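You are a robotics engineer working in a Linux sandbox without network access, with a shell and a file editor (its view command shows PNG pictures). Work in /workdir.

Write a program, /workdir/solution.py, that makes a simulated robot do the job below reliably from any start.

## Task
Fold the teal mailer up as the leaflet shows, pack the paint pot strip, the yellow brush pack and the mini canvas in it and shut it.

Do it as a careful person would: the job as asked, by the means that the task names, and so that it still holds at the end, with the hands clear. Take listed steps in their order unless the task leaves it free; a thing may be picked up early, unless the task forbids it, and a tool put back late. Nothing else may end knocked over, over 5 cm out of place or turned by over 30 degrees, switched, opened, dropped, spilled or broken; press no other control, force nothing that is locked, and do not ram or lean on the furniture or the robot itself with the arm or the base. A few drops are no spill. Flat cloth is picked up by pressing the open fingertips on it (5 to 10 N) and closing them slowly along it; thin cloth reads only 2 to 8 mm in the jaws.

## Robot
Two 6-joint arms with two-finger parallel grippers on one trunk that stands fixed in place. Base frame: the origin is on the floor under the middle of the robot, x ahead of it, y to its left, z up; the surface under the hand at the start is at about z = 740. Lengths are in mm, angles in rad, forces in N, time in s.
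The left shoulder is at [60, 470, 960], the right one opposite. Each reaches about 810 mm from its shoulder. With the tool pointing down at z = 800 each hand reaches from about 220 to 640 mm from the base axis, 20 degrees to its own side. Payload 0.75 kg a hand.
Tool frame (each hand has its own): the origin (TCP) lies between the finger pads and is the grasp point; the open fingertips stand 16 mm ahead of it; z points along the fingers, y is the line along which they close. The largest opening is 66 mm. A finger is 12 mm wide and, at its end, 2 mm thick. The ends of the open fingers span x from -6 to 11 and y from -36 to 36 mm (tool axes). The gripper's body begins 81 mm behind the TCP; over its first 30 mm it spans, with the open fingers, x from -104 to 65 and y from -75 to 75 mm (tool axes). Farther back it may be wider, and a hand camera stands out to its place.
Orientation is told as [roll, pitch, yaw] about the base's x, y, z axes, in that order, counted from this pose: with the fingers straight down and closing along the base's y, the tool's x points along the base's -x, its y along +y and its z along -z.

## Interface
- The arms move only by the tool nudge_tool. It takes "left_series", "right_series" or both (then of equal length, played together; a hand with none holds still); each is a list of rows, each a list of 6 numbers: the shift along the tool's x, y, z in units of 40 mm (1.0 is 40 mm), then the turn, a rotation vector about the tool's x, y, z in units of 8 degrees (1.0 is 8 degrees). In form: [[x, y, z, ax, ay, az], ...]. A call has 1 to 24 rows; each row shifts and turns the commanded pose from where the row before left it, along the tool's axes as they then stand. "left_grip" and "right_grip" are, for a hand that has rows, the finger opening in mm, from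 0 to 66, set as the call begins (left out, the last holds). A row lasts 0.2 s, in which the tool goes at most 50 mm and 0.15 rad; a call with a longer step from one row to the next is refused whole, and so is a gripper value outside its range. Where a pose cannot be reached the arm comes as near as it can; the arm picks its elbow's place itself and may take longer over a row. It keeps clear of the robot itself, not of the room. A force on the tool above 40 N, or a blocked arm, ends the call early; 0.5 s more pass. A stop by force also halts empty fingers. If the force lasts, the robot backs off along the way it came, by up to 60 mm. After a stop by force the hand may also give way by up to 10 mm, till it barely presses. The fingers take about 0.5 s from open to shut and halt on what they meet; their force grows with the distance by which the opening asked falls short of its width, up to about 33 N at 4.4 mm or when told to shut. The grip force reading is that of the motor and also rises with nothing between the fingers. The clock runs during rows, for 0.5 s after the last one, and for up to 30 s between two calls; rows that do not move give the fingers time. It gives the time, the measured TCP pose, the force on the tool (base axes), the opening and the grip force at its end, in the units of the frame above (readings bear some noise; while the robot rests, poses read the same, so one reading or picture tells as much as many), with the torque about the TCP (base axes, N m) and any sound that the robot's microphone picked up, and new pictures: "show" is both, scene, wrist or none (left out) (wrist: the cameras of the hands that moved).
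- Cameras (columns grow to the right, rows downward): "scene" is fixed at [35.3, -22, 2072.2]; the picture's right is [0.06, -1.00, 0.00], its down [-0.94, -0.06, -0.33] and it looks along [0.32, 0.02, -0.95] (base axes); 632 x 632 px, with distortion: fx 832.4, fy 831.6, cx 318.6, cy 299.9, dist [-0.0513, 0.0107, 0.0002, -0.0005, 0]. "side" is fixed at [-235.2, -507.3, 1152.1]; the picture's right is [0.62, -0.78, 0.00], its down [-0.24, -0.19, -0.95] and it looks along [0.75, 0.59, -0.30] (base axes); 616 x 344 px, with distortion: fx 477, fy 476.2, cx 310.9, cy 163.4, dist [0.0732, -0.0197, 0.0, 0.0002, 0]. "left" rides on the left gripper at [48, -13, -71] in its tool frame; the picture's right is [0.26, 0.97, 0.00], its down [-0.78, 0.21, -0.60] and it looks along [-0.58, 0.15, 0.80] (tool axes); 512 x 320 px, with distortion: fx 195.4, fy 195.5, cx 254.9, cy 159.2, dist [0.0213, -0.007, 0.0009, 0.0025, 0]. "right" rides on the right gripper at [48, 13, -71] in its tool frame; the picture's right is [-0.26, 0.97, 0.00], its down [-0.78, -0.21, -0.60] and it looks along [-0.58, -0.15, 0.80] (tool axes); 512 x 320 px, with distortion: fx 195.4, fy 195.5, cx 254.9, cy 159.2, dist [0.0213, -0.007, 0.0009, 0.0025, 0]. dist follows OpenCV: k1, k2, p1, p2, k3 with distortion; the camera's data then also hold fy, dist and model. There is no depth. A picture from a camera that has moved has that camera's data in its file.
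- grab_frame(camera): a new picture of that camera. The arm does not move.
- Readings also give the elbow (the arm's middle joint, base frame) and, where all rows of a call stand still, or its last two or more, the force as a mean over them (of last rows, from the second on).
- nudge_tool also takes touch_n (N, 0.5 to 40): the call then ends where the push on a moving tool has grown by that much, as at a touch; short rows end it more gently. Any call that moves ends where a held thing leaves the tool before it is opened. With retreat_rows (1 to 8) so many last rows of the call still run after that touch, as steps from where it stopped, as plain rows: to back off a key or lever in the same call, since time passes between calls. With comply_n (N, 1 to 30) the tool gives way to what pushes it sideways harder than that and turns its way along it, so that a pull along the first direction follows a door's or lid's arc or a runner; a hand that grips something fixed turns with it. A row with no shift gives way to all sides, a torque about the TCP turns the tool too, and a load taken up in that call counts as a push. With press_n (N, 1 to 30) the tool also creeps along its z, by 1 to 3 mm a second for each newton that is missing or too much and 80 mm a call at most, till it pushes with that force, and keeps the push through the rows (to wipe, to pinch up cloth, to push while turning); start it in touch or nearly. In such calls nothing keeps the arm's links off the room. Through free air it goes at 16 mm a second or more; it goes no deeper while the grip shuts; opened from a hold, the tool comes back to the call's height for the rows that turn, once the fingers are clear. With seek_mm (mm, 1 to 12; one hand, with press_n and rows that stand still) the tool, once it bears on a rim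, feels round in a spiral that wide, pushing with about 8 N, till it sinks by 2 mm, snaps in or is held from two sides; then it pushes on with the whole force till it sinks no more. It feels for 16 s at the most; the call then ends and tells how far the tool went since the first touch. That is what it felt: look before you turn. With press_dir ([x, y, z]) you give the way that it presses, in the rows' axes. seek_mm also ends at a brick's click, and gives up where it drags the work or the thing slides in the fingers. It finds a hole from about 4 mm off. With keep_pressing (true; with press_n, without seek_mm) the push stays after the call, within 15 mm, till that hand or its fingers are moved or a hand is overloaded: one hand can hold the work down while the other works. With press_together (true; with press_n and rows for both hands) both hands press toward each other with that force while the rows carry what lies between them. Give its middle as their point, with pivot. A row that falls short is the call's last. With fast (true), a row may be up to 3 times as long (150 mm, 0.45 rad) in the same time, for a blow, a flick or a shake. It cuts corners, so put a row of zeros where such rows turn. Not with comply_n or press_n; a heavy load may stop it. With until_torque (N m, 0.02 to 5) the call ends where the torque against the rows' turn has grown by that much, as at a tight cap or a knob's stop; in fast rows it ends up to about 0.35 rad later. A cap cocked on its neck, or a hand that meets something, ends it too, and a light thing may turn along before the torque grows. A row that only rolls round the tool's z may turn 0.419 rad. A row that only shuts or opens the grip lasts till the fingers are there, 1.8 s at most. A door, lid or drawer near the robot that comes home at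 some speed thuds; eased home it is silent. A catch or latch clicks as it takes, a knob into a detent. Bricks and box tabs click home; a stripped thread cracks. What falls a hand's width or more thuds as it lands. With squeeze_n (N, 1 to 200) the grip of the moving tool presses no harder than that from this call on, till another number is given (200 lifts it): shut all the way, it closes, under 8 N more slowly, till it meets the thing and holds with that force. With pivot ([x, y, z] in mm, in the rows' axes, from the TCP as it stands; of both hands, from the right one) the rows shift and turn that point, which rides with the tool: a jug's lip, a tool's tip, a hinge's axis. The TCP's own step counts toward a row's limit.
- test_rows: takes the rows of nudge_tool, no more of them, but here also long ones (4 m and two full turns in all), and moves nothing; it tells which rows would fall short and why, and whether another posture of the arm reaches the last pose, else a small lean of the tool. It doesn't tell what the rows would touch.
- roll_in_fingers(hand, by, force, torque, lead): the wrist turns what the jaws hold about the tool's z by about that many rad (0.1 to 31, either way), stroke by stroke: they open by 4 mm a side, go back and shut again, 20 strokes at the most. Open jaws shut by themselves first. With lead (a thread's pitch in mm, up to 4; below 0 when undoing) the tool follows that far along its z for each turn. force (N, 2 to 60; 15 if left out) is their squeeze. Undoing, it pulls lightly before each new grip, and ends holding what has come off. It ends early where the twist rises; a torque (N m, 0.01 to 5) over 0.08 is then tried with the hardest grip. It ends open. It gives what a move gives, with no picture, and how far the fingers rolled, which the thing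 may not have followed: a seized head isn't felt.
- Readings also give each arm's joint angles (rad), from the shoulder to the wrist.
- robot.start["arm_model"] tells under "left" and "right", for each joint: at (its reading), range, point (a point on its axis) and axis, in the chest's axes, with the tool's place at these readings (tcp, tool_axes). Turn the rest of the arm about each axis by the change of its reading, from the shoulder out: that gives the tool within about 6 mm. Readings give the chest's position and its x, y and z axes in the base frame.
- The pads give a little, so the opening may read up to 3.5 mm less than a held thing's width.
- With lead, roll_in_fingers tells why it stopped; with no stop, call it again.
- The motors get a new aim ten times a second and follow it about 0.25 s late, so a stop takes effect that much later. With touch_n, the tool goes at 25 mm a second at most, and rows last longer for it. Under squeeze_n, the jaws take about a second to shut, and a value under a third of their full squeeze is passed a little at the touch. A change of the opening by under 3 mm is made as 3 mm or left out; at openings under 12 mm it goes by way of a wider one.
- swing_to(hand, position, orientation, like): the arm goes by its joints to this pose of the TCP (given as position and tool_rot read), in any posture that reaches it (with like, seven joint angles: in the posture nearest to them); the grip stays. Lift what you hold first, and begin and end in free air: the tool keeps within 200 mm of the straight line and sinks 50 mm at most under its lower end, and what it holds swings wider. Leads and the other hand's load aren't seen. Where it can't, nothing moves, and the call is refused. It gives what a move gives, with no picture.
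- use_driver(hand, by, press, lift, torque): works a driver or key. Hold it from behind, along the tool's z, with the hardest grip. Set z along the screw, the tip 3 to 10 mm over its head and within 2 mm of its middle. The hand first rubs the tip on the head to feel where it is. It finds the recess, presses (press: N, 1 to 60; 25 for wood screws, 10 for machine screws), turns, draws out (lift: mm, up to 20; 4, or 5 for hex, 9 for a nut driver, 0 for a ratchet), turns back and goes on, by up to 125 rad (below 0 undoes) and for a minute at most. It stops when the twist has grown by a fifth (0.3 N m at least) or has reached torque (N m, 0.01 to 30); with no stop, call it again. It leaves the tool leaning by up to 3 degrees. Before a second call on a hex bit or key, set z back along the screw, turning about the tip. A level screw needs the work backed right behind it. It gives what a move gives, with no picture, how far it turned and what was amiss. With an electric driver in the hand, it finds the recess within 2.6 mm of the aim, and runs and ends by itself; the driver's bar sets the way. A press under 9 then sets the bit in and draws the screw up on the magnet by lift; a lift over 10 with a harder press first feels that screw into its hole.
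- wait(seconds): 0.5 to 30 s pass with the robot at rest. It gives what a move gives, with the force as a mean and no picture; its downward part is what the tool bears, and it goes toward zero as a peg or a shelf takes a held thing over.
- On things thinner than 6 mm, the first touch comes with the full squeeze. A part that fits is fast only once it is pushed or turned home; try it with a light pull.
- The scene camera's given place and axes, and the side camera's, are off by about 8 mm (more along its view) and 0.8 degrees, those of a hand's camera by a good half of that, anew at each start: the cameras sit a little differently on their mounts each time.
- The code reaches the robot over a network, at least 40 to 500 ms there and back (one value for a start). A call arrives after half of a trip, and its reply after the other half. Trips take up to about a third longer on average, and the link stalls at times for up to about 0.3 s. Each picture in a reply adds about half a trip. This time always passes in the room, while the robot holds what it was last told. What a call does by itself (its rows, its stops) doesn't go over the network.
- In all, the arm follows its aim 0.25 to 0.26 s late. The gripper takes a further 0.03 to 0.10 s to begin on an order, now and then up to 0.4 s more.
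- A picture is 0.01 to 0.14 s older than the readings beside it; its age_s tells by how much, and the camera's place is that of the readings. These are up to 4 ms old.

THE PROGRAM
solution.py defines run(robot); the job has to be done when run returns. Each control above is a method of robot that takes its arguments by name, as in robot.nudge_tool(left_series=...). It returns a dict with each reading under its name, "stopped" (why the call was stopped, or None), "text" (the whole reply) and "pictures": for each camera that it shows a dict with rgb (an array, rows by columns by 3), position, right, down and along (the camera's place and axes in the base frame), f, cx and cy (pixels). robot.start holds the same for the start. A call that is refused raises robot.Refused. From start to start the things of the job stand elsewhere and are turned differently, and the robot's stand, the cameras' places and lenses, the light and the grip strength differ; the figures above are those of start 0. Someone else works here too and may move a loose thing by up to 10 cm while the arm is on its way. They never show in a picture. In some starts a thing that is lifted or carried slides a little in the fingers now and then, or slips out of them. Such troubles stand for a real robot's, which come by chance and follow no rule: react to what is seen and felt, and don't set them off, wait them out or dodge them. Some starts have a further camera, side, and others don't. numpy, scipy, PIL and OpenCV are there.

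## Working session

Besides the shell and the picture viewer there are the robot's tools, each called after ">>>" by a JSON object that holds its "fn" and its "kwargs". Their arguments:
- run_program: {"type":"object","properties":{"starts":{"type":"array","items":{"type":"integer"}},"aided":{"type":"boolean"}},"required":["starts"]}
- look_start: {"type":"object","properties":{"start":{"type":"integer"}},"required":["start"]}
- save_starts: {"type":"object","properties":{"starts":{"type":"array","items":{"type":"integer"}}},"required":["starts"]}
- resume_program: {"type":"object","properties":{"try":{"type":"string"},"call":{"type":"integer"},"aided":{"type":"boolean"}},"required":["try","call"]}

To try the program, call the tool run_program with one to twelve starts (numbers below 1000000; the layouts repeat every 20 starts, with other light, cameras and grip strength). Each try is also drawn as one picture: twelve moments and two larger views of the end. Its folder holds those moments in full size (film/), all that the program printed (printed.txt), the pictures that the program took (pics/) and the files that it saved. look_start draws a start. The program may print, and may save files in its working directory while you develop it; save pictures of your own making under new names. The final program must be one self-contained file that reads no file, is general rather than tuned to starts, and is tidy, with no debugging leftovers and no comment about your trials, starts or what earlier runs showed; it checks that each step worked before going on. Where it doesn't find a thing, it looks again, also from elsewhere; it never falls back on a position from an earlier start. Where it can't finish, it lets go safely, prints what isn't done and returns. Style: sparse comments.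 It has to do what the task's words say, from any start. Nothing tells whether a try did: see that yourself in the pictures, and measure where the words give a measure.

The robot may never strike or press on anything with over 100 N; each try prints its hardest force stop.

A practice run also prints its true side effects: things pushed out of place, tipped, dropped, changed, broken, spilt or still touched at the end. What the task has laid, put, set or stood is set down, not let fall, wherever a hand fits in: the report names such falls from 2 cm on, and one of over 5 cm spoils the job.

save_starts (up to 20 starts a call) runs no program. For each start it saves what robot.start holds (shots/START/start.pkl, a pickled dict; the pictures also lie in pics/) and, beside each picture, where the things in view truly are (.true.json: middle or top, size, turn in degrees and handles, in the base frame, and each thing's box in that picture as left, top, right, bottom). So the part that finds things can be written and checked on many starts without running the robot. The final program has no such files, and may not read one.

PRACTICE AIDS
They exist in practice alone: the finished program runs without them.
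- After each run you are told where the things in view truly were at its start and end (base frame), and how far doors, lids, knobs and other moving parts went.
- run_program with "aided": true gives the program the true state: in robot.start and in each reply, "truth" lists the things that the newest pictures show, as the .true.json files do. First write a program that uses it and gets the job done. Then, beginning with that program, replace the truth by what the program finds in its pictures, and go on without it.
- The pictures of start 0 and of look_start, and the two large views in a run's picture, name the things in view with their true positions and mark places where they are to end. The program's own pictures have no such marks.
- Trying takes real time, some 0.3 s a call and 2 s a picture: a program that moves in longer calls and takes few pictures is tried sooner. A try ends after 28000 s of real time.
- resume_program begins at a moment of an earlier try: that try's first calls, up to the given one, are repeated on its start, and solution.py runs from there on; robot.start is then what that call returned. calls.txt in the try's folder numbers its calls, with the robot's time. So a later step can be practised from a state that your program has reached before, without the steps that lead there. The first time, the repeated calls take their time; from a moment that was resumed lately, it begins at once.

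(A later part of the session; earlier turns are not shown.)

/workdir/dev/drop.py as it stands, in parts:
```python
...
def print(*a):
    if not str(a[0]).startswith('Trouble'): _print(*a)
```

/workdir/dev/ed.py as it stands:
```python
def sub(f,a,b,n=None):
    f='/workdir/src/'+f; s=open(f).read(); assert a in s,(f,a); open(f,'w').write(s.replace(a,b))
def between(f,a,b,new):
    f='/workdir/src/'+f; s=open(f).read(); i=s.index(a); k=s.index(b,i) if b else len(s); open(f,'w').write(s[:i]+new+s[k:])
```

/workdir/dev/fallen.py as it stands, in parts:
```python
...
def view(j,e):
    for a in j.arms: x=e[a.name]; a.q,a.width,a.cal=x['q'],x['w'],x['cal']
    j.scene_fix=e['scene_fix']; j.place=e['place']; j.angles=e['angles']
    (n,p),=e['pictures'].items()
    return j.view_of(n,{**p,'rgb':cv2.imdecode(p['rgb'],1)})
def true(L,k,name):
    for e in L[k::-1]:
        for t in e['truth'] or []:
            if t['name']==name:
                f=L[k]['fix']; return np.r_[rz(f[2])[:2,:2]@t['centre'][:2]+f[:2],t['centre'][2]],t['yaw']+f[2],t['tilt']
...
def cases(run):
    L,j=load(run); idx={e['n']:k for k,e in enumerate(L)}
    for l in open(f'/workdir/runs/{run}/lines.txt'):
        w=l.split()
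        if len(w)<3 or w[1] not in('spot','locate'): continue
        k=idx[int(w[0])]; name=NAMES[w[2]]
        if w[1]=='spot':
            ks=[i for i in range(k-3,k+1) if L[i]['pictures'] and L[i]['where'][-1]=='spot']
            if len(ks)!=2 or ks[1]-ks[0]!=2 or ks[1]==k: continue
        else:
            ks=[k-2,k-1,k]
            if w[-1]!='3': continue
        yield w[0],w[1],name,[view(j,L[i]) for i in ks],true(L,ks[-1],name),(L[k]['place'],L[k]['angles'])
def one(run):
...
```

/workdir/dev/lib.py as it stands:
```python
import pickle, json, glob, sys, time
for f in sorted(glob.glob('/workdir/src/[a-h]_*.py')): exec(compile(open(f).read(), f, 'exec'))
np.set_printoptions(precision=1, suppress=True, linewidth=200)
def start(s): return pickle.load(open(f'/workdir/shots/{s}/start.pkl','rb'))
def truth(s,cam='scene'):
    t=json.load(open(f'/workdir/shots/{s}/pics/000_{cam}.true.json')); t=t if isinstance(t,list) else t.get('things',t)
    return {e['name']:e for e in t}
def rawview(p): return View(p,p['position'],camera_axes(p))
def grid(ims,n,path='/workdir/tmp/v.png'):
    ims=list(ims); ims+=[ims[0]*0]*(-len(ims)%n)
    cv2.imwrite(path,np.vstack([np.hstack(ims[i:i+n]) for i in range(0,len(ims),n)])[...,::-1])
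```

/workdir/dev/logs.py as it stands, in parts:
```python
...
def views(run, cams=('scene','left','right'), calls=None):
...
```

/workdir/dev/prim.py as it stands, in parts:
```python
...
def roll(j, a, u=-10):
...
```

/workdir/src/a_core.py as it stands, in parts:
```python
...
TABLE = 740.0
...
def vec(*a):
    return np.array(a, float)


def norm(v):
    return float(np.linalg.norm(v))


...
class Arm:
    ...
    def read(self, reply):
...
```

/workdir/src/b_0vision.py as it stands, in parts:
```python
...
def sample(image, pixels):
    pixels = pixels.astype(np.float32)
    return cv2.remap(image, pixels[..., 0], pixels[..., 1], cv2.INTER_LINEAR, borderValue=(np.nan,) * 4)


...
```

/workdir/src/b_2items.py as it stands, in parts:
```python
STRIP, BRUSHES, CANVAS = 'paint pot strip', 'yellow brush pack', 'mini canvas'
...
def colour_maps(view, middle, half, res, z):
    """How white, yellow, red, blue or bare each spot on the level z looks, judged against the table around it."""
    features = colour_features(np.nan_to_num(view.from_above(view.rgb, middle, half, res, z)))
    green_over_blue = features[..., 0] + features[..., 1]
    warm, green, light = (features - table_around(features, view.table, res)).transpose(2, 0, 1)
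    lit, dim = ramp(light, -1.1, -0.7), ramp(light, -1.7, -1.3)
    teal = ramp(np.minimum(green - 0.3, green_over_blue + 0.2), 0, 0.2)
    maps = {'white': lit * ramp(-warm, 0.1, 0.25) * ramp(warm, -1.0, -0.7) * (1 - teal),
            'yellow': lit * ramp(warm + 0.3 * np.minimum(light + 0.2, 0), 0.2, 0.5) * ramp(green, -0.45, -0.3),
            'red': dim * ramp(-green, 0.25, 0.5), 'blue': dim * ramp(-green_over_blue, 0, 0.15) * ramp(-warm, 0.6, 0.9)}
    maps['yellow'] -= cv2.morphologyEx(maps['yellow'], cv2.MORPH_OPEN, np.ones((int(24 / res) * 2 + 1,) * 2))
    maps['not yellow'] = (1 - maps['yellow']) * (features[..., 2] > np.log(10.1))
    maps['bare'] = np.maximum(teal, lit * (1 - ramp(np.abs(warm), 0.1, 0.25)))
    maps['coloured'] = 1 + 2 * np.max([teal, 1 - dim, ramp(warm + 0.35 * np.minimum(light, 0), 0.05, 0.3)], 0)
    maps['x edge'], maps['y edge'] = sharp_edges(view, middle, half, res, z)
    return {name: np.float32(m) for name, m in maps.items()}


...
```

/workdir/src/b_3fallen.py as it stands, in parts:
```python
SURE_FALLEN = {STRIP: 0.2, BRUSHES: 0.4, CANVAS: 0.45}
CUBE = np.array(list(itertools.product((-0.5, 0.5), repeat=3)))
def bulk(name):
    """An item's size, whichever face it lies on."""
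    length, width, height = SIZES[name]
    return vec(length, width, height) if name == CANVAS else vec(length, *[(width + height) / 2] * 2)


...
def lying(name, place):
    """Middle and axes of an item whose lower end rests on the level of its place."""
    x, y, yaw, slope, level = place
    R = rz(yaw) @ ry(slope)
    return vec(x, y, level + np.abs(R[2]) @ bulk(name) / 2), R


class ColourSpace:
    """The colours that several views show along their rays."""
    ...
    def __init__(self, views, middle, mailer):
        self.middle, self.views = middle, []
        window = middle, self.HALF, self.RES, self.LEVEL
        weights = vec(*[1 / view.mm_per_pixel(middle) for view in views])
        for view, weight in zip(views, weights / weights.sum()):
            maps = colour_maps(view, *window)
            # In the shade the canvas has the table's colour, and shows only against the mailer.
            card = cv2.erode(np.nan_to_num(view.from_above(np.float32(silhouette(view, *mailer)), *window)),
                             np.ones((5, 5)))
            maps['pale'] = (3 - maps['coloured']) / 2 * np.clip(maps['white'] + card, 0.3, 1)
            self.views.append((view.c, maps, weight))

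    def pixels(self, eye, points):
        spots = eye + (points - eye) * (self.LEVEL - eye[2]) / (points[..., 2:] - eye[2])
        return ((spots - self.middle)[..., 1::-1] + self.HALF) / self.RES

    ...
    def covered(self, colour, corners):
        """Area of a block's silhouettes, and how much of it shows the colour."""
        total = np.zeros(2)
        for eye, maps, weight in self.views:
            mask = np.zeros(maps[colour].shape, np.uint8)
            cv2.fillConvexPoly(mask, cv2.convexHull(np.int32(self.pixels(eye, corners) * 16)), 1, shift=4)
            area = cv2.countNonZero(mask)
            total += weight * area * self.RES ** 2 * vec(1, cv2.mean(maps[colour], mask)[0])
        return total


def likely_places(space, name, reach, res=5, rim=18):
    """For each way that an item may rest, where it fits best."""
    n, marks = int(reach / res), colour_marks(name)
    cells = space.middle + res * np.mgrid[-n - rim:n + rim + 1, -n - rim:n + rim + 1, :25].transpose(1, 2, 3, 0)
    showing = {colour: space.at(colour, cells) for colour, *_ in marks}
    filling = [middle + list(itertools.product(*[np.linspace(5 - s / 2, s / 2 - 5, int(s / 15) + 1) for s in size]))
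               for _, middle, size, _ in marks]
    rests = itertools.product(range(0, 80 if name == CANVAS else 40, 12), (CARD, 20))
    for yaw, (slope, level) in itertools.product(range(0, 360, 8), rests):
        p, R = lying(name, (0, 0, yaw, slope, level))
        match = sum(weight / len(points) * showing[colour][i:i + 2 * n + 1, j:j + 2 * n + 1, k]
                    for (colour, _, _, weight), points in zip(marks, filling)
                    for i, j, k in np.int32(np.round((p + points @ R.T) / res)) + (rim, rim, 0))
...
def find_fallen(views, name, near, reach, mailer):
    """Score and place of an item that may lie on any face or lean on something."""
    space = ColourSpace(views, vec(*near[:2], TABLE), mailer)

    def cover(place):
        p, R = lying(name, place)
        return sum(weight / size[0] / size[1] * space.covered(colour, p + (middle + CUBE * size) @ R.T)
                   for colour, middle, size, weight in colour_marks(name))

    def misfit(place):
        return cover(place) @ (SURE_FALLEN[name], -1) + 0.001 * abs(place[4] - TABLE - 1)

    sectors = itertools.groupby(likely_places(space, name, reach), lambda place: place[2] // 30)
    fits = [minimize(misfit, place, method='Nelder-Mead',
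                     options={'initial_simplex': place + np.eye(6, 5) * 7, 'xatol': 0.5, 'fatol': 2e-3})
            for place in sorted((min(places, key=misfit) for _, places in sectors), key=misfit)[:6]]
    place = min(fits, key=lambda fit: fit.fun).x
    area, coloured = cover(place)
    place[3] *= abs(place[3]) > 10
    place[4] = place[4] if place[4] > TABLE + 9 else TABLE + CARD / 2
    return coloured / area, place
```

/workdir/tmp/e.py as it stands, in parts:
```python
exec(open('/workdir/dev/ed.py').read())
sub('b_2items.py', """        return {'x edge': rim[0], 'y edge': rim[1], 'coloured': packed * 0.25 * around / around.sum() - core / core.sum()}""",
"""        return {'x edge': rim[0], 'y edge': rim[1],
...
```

View /workdir/tmp/v.png

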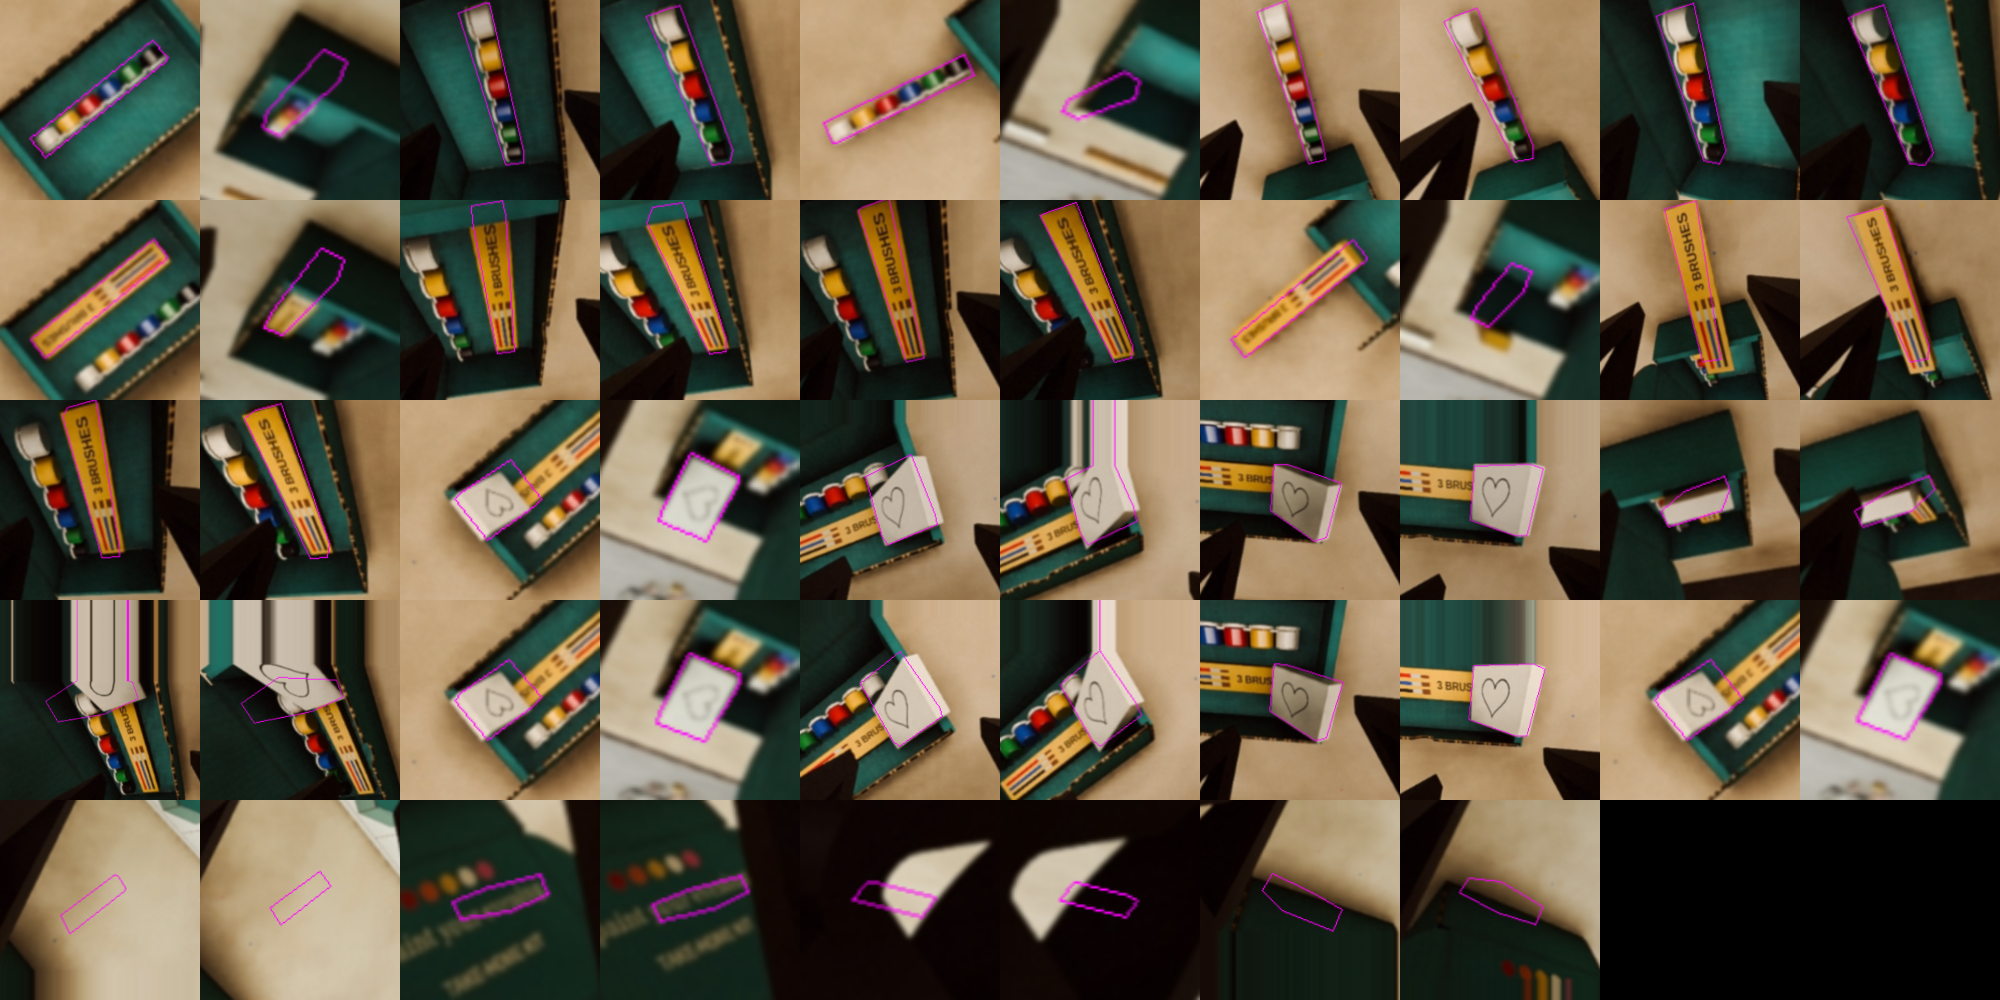

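```bash
cd /workdir; python3 - <<'E'
exec(open('dev/ed.py').read())
sub('b_2items.py',"""    maps['x edge'], maps['y edge'] = sharp""","""    maps['in sight'] = np.maximum(dim, features[..., 1] > 0.05)
    maps['x edge'], maps['y edge'] = sharp""")
sub('b_3fallen.py',"""            self.views.append((view.c, maps, weight))""","""            maps['in sight'] = np.uint8(maps['in sight'] > 0.5)
            self.views.append((view.c, maps, weight))""")
sub('b_3fallen.py',"""            area = cv2.countNonZero(mask)
            total += weight * area * self.RES ** 2 * vec(1, cv2.mean(maps[colour], mask)[0])
""","""            mask &= maps['in sight']
            total += weight * cv2.countNonZero(mask) * self.RES ** 2 * vec(1, cv2.mean(maps[colour], mask)[0])
""")
sub('b_3fallen.py',"return coloured / area, place","return coloured / max(area, 0.6), place")
E
time python3 dev/fallen.py 088_start30 -a
```

```text
  30 446 locate paint  0.25 err [ 0  2 -3] -1 slope 0/90 lev 1 1.2s
  30 451 spot paint  0.50 err [ 1 -1 -3] 0 slope 0/90 lev 1 0.8s
  30 480 locate paint  0.24 err [0 4 0] -1 slope 0/90 lev 1 1.1s
  30 485 spot paint  0.46 err [1 1 0] 0 slope 0/90 lev 1 0.7s
  30 509 spot paint  0.49 err [ 2 -3 -3] 0 slope 0/90 lev 1 0.8s
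  30 560 locate yellow 0.45 err [ 0 -2  1] 0 slope 0/0 lev 1 0.5s
! 30 565 spot yellow 0.66 err [-11   0   1] 0 slope 0/0 lev 1 0.3s
  30 572 spot yellow 0.72 err [1 0 1] 0 slope 0/0 lev 1 0.3s
  30 602 locate yellow 0.48 err [ -1  -2 -32] 3 slope 0/28 lev 1 0.5s
  30 608 spot yellow 0.63 err [ -4   2 -10] -4 slope 0/28 lev 22 0.3s
  30 626 spot yellow 0.68 err [0 0 1] 0 slope 0/0 lev 1 0.3s
  30 679 locate mini c 0.76 err [-9  0  7] 4 slope 38/49 lev 30 0.6s
! 30 687 spot mini c 0.92 err [ -1   6 -17] 82 slope 49/49 lev 1 0.4s
  30 694 spot mini c 0.96 err [-2  0 -2] 1 slope 51/49 lev 16 0.5s
! 30 702 spot mini c 0.80 err [-65  11 -19] -66 slope 0/49 lev 26 0.5s
! 30 708 spot mini c 0.94 err [ -5  19 -24] -86 slope 33/49 lev 1 0.4s
  30 722 locate mini c 0.76 err [-9  0  7] 3 slope 37/49 lev 30 0.6s
! 30 728 spot mini c 0.92 err [ -2   5 -18] 79 slope 47/49 lev 1 0.5s
  30 734 spot mini c 0.96 err [-2 -1 -2] 0 slope 50/49 lev 16 0.5s
  30 817 locate mini c 0.75 err [-8  0  7] 4 slope 38/49 lev 30 0.8s
! 30 823 spot mini c 0.15 err [-167   87  -14] -75 slope 61/49 lev 1 0.5s
! 30 832 spot mini c 0.75 err [ 47 -12  20] -84 slope 25/49 lev 48 0.5s
! 30 839 spot mini c 0.60 err [151 135 -13] -70 slope 87/49 lev 1 0.5s
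! 30 845 spot mini c 0.60 err [-145  108  -16] 84 slope 53/49 lev 1 0.5s
locate paint pot strip 2 bad 0 good scores [24 25]
locate yellow brush pack 2 bad 0 good scores [45 48]
locate mini canvas 3 bad 0 good scores [75 76 76]
spot paint pot strip 3 bad 0 good scores [46 49 50]
spot yellow brush pack 4 bad 1 good scores [63 68 72]
spot mini canvas 10 bad 8 good scores [96 96]
real	0m14.634s
user	0m14.370s
sys	0m0.564s
```

```bash
cd /workdir; cp dev/fallen.py dev/fallen0.py; python3 - <<'E'
p='dev/fallen.py'; s=open(p).read()
s=s.replace("""or ks[1]==k: continue
""","""or ks[1]==k: continue
            if '-s' in sys.argv: ks=ks+[max(i for i in range(k) if L[i]['pictures'] and 'scene' in L[i]['pictures'])]
""").replace("true(L,ks[-1],name)","true(L,max(ks),name)")
open(p,'w').write(s)
E
time python3 dev/fallen.py 088_start30 -a -s | grep spot
```

```text
  30 451 spot paint  0.48 err [ 1  1 -3] 0 slope 0/90 lev 1 0.9s
  30 485 spot paint  0.44 err [0 2 0] -1 slope 0/90 lev 1 0.9s
  30 509 spot paint  0.40 err [ 2 -3 -3] 0 slope 0/90 lev 1 1.0s
  30 565 spot yellow 0.65 err [-3 -1  1] 0 slope 0/0 lev 1 0.4s
  30 572 spot yellow 0.69 err [-1  0  1] 0 slope 0/0 lev 1 0.4s
! 30 608 spot yellow 0.68 err [ -4  -2 -32] 2 slope 0/28 lev 1 0.4s
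  30 626 spot yellow 0.54 err [-2  0  1] 0 slope 0/0 lev 1 0.4s
! 30 687 spot mini c 0.89 err [ 0  1 -6] 79 slope 43/49 lev 14 0.5s
  30 694 spot mini c 0.96 err [-2  0 -2] 1 slope 50/49 lev 16 0.5s
! 30 702 spot mini c 0.89 err [ 1  0 12] 2 slope 37/49 lev 35 0.5s
! 30 708 spot mini c 0.93 err [-3 -1 -6] 87 slope 54/49 lev 11 0.5s
! 30 728 spot mini c 0.90 err [ 0 -2 -2] 82 slope 50/49 lev 16 0.5s
  30 734 spot mini c 0.96 err [-2  0  0] 1 slope 51/49 lev 17 0.5s
! 30 823 spot mini c 0.52 err [ -2   3 -17] -8 slope 52/49 lev 1 0.5s
! 30 832 spot mini c 0.83 err [-7 28 37] -86 slope 19/49 lev 69 0.6s
! 30 839 spot mini c 0.61 err [ -2   3 -17] -7 slope 51/49 lev 1 0.5s
! 30 845 spot mini c 0.55 err [  1   4 -17] -21 slope 52/49 lev 1 0.5s
spot paint pot strip 3 bad 0 good scores [40 44 48]
spot yellow brush pack 4 bad 1 good scores [54 65 69]
spot mini canvas 10 bad 8 good scores [96 96]
real	0m15.574s
user	0m15.626s
sys	0m0.370s
```

```bash
cd /workdir; cat > dev/x36.py <<'E'
__name__='x'
exec(open('/workdir/dev/fallen.py').read())
ims=[]
for n,kind,name,vs,t,mailer in cases('088_start30'):
    if name!=CANVAS or n not in('687',): continue
    mid=vec(*t[0][:2],TABLE)
    sp=ColourSpace(vs,mid,mailer)
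    def mis(pl):
        p,R=lying(name,pl); c=sp.covered('pale',p+(CUBE*bulk(name))@R.T)/76/51; return c@(0.45,-1)+0.001*abs(pl[4]-741)
    pl=vec(*t[0][:2],t[1],-49,TABLE+19); print(mis(pl))
    f=minimize(mis,pl,method='Nelder-Mead',options={'initial_simplex': pl + np.eye(6, 5) * 7, 'xatol': 0.5, 'fatol': 2e-3}); print(f.x,f.fun)
    sc,pl2=find_fallen(vs,name,t[0],132,mailer); print(pl2,mis(pl2))
    for q in(f.x,pl2):
      for eye,maps,w in sp.views:
        im=np.uint8(np.dstack([maps['pale'],maps['pale'],np.maximum(maps['pale'],.5-maps['in sight']*.5)])*255).copy()
        p,R=lying(name,q); cv2.polylines(im,[cv2.convexHull(np.int32(sp.pixels(eye,p+(CUBE*bulk(name))@R.T)))],True,(255,0,255),1)
        ims.append(cv2.resize(im[110:230,110:230],None,fx=3,fy=3,interpolation=0))
grid(ims,4)
E
python3 dev/x36.py
```

```text
-0.5126598256443012
[386.7 -70.6 -91.4 -50.8 759.1] -0.5412158745351009
[392.1 -71.8 164.4  46.5 741.4] -0.5652773536652607
```

View /workdir/tmp/v.png

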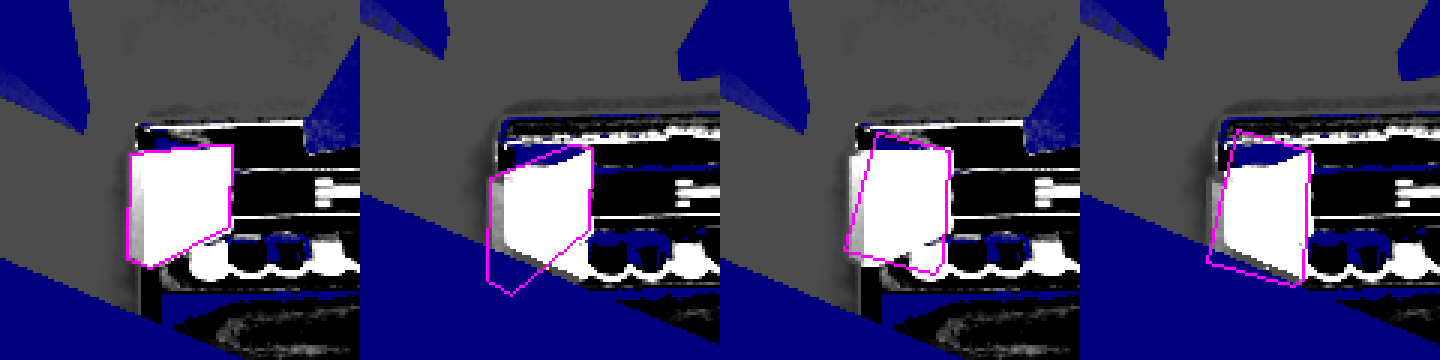

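```bash
cd /workdir; python3 - <<'E'
exec(open('dev/ed.py').read())
sub('b_3fallen.py',"""        return total


def likely""","""        return total

    def outlined(self, corners):
        \"\"\"The share of a block's outlines that runs along sharp edges.\"\"\"
        total = 0
        for eye, maps, weight in self.views:
            hull = cv2.convexHull(np.float32(self.pixels(eye, corners)))
            sides = np.roll(hull, -1, 0) - hull
            points = hull + sides * np.linspace(0.04, 0.96, 12)[:, None]
            across = sample(maps['x edge'], points) * sides[..., 0] - sample(maps['y edge'], points) * sides[..., 1]
            total += weight * np.nansum(np.abs(across)) / 12 / np.linalg.norm(sides, axis=2).sum()
        return total


def likely""")
between('b_3fallen.py',"    def misfit(place):","    area, coloured","""    def misfit(place, edges=0.0):
        p, R = lying(name, place)
        outline = edges and edges * space.outlined(p + CUBE * bulk(name) @ R.T)
        return cover(place) @ (SURE_FALLEN[name], -1) - outline + 0.001 * abs(place[4] - TABLE - 1)

    def improve(place, step, edges):
        return minimize(misfit, place, edges, method='Nelder-Mead',
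                        options={'initial_simplex': place + np.eye(6, 5) * step, 'xatol': 0.5, 'fatol': 2e-3})

    sectors = itertools.groupby(likely_places(space, name, reach), lambda place: place[2] // 30)
    starts = sorted((min(places, key=misfit) for _, places in sectors), key=misfit)[:7]
    place = min((improve(improve(start, 7, 0).x, 4, EDGES) for start in starts), key=lambda fit: fit.fun).x
""")
sub('b_3fallen.py',"CUBE =","EDGES = 0.5\nCUBE =")
E
time python3 dev/fallen.py 088_start30 -a | head -19;  python3 dev/fallen.py 088_start30 -a -s | grep spot | head -13
```

```text
  30 446 locate paint  0.25 err [-1  2 -3] 0 slope 0/90 lev 1 1.6s
  30 451 spot paint  0.51 err [ 1 -2 -3] 0 slope 0/90 lev 1 1.1s
  30 480 locate paint  0.24 err [-1  2  0] 0 slope 0/90 lev 1 1.5s
  30 485 spot paint  0.45 err [2 1 0] 0 slope 0/90 lev 1 1.1s
  30 509 spot paint  0.49 err [ 1 -2 -3] -1 slope 0/90 lev 1 1.1s
  30 560 locate yellow 0.44 err [ 3 -1  1] 0 slope 0/0 lev 1 0.7s
! 30 565 spot yellow 0.64 err [-6 -2 15] 1 slope 10/0 lev 1 0.5s
  30 572 spot yellow 0.68 err [-3 -2  1] 1 slope 0/0 lev 1 0.5s
  30 602 locate yellow 0.46 err [8 0 2] 0 slope -26/28 lev 1 0.7s
  30 608 spot yellow 0.63 err [-3  2 -9] -4 slope 0/28 lev 23 0.5s
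  30 626 spot yellow 0.65 err [-2 -2  1] 1 slope 0/0 lev 1 0.5s
  30 679 locate mini c 0.74 err [-4 -1  8] 2 slope 38/49 lev 31 0.8s
  30 687 spot mini c 0.91 err [-2  2 -2] 2 slope 48/49 lev 17 0.6s
  30 694 spot mini c 0.95 err [-1  0 -2] 1 slope 49/49 lev 17 0.6s
! 30 702 spot mini c 0.91 err [-29   1  -6] 12 slope 40/49 lev 16 0.6s
! 30 708 spot mini c 0.95 err [ -6  24 -44] -87 slope 0/49 lev 1 0.6s
  30 722 locate mini c 0.74 err [-4 -1  9] 2 slope 37/49 lev 32 0.8s
  30 728 spot mini c 0.90 err [-1  3 -3] 2 slope 47/49 lev 16 0.6s
  30 734 spot mini c 0.94 err [-1 -1 -2] 1 slope 48/49 lev 17 0.6s
  30 451 spot paint  0.47 err [ 0  1 -3] -1 slope 0/90 lev 1 1.4s
  30 485 spot paint  0.43 err [0 2 0] 0 slope 0/90 lev 1 1.4s
  30 509 spot paint  0.40 err [ 2 -5 -3] 0 slope 0/90 lev 1 1.5s
  30 565 spot yellow 0.65 err [-7 -2  1] 0 slope 0/0 lev 1 0.6s
  30 572 spot yellow 0.70 err [-1 -2  1] 0 slope 0/0 lev 1 0.7s
  30 608 spot yellow 0.60 err [3 0 0] 0 slope 24/28 lev 1 0.7s
  30 626 spot yellow 0.51 err [ 0 -3  1] 1 slope 0/0 lev 1 0.6s
  30 687 spot mini c 0.91 err [-1 -1  4] 2 slope 50/49 lev 22 0.7s
  30 694 spot mini c 0.95 err [-1 -2 -4] 1 slope 48/49 lev 15 0.8s
  30 702 spot mini c 0.89 err [-4 -2  7] 5 slope 39/49 lev 30 0.8s
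! 30 708 spot mini c 0.91 err [-3 -3 -2] 87 slope 53/49 lev 15 0.7s
  30 728 spot mini c 0.91 err [-1 -1  4] 1 slope 51/49 lev 22 0.7s
  30 734 spot mini c 0.95 err [-1 -2 -3] 2 slope 49/49 lev 15 0.7s
real	0m18.828s
user	0m18.674s
sys	0m0.525s
```

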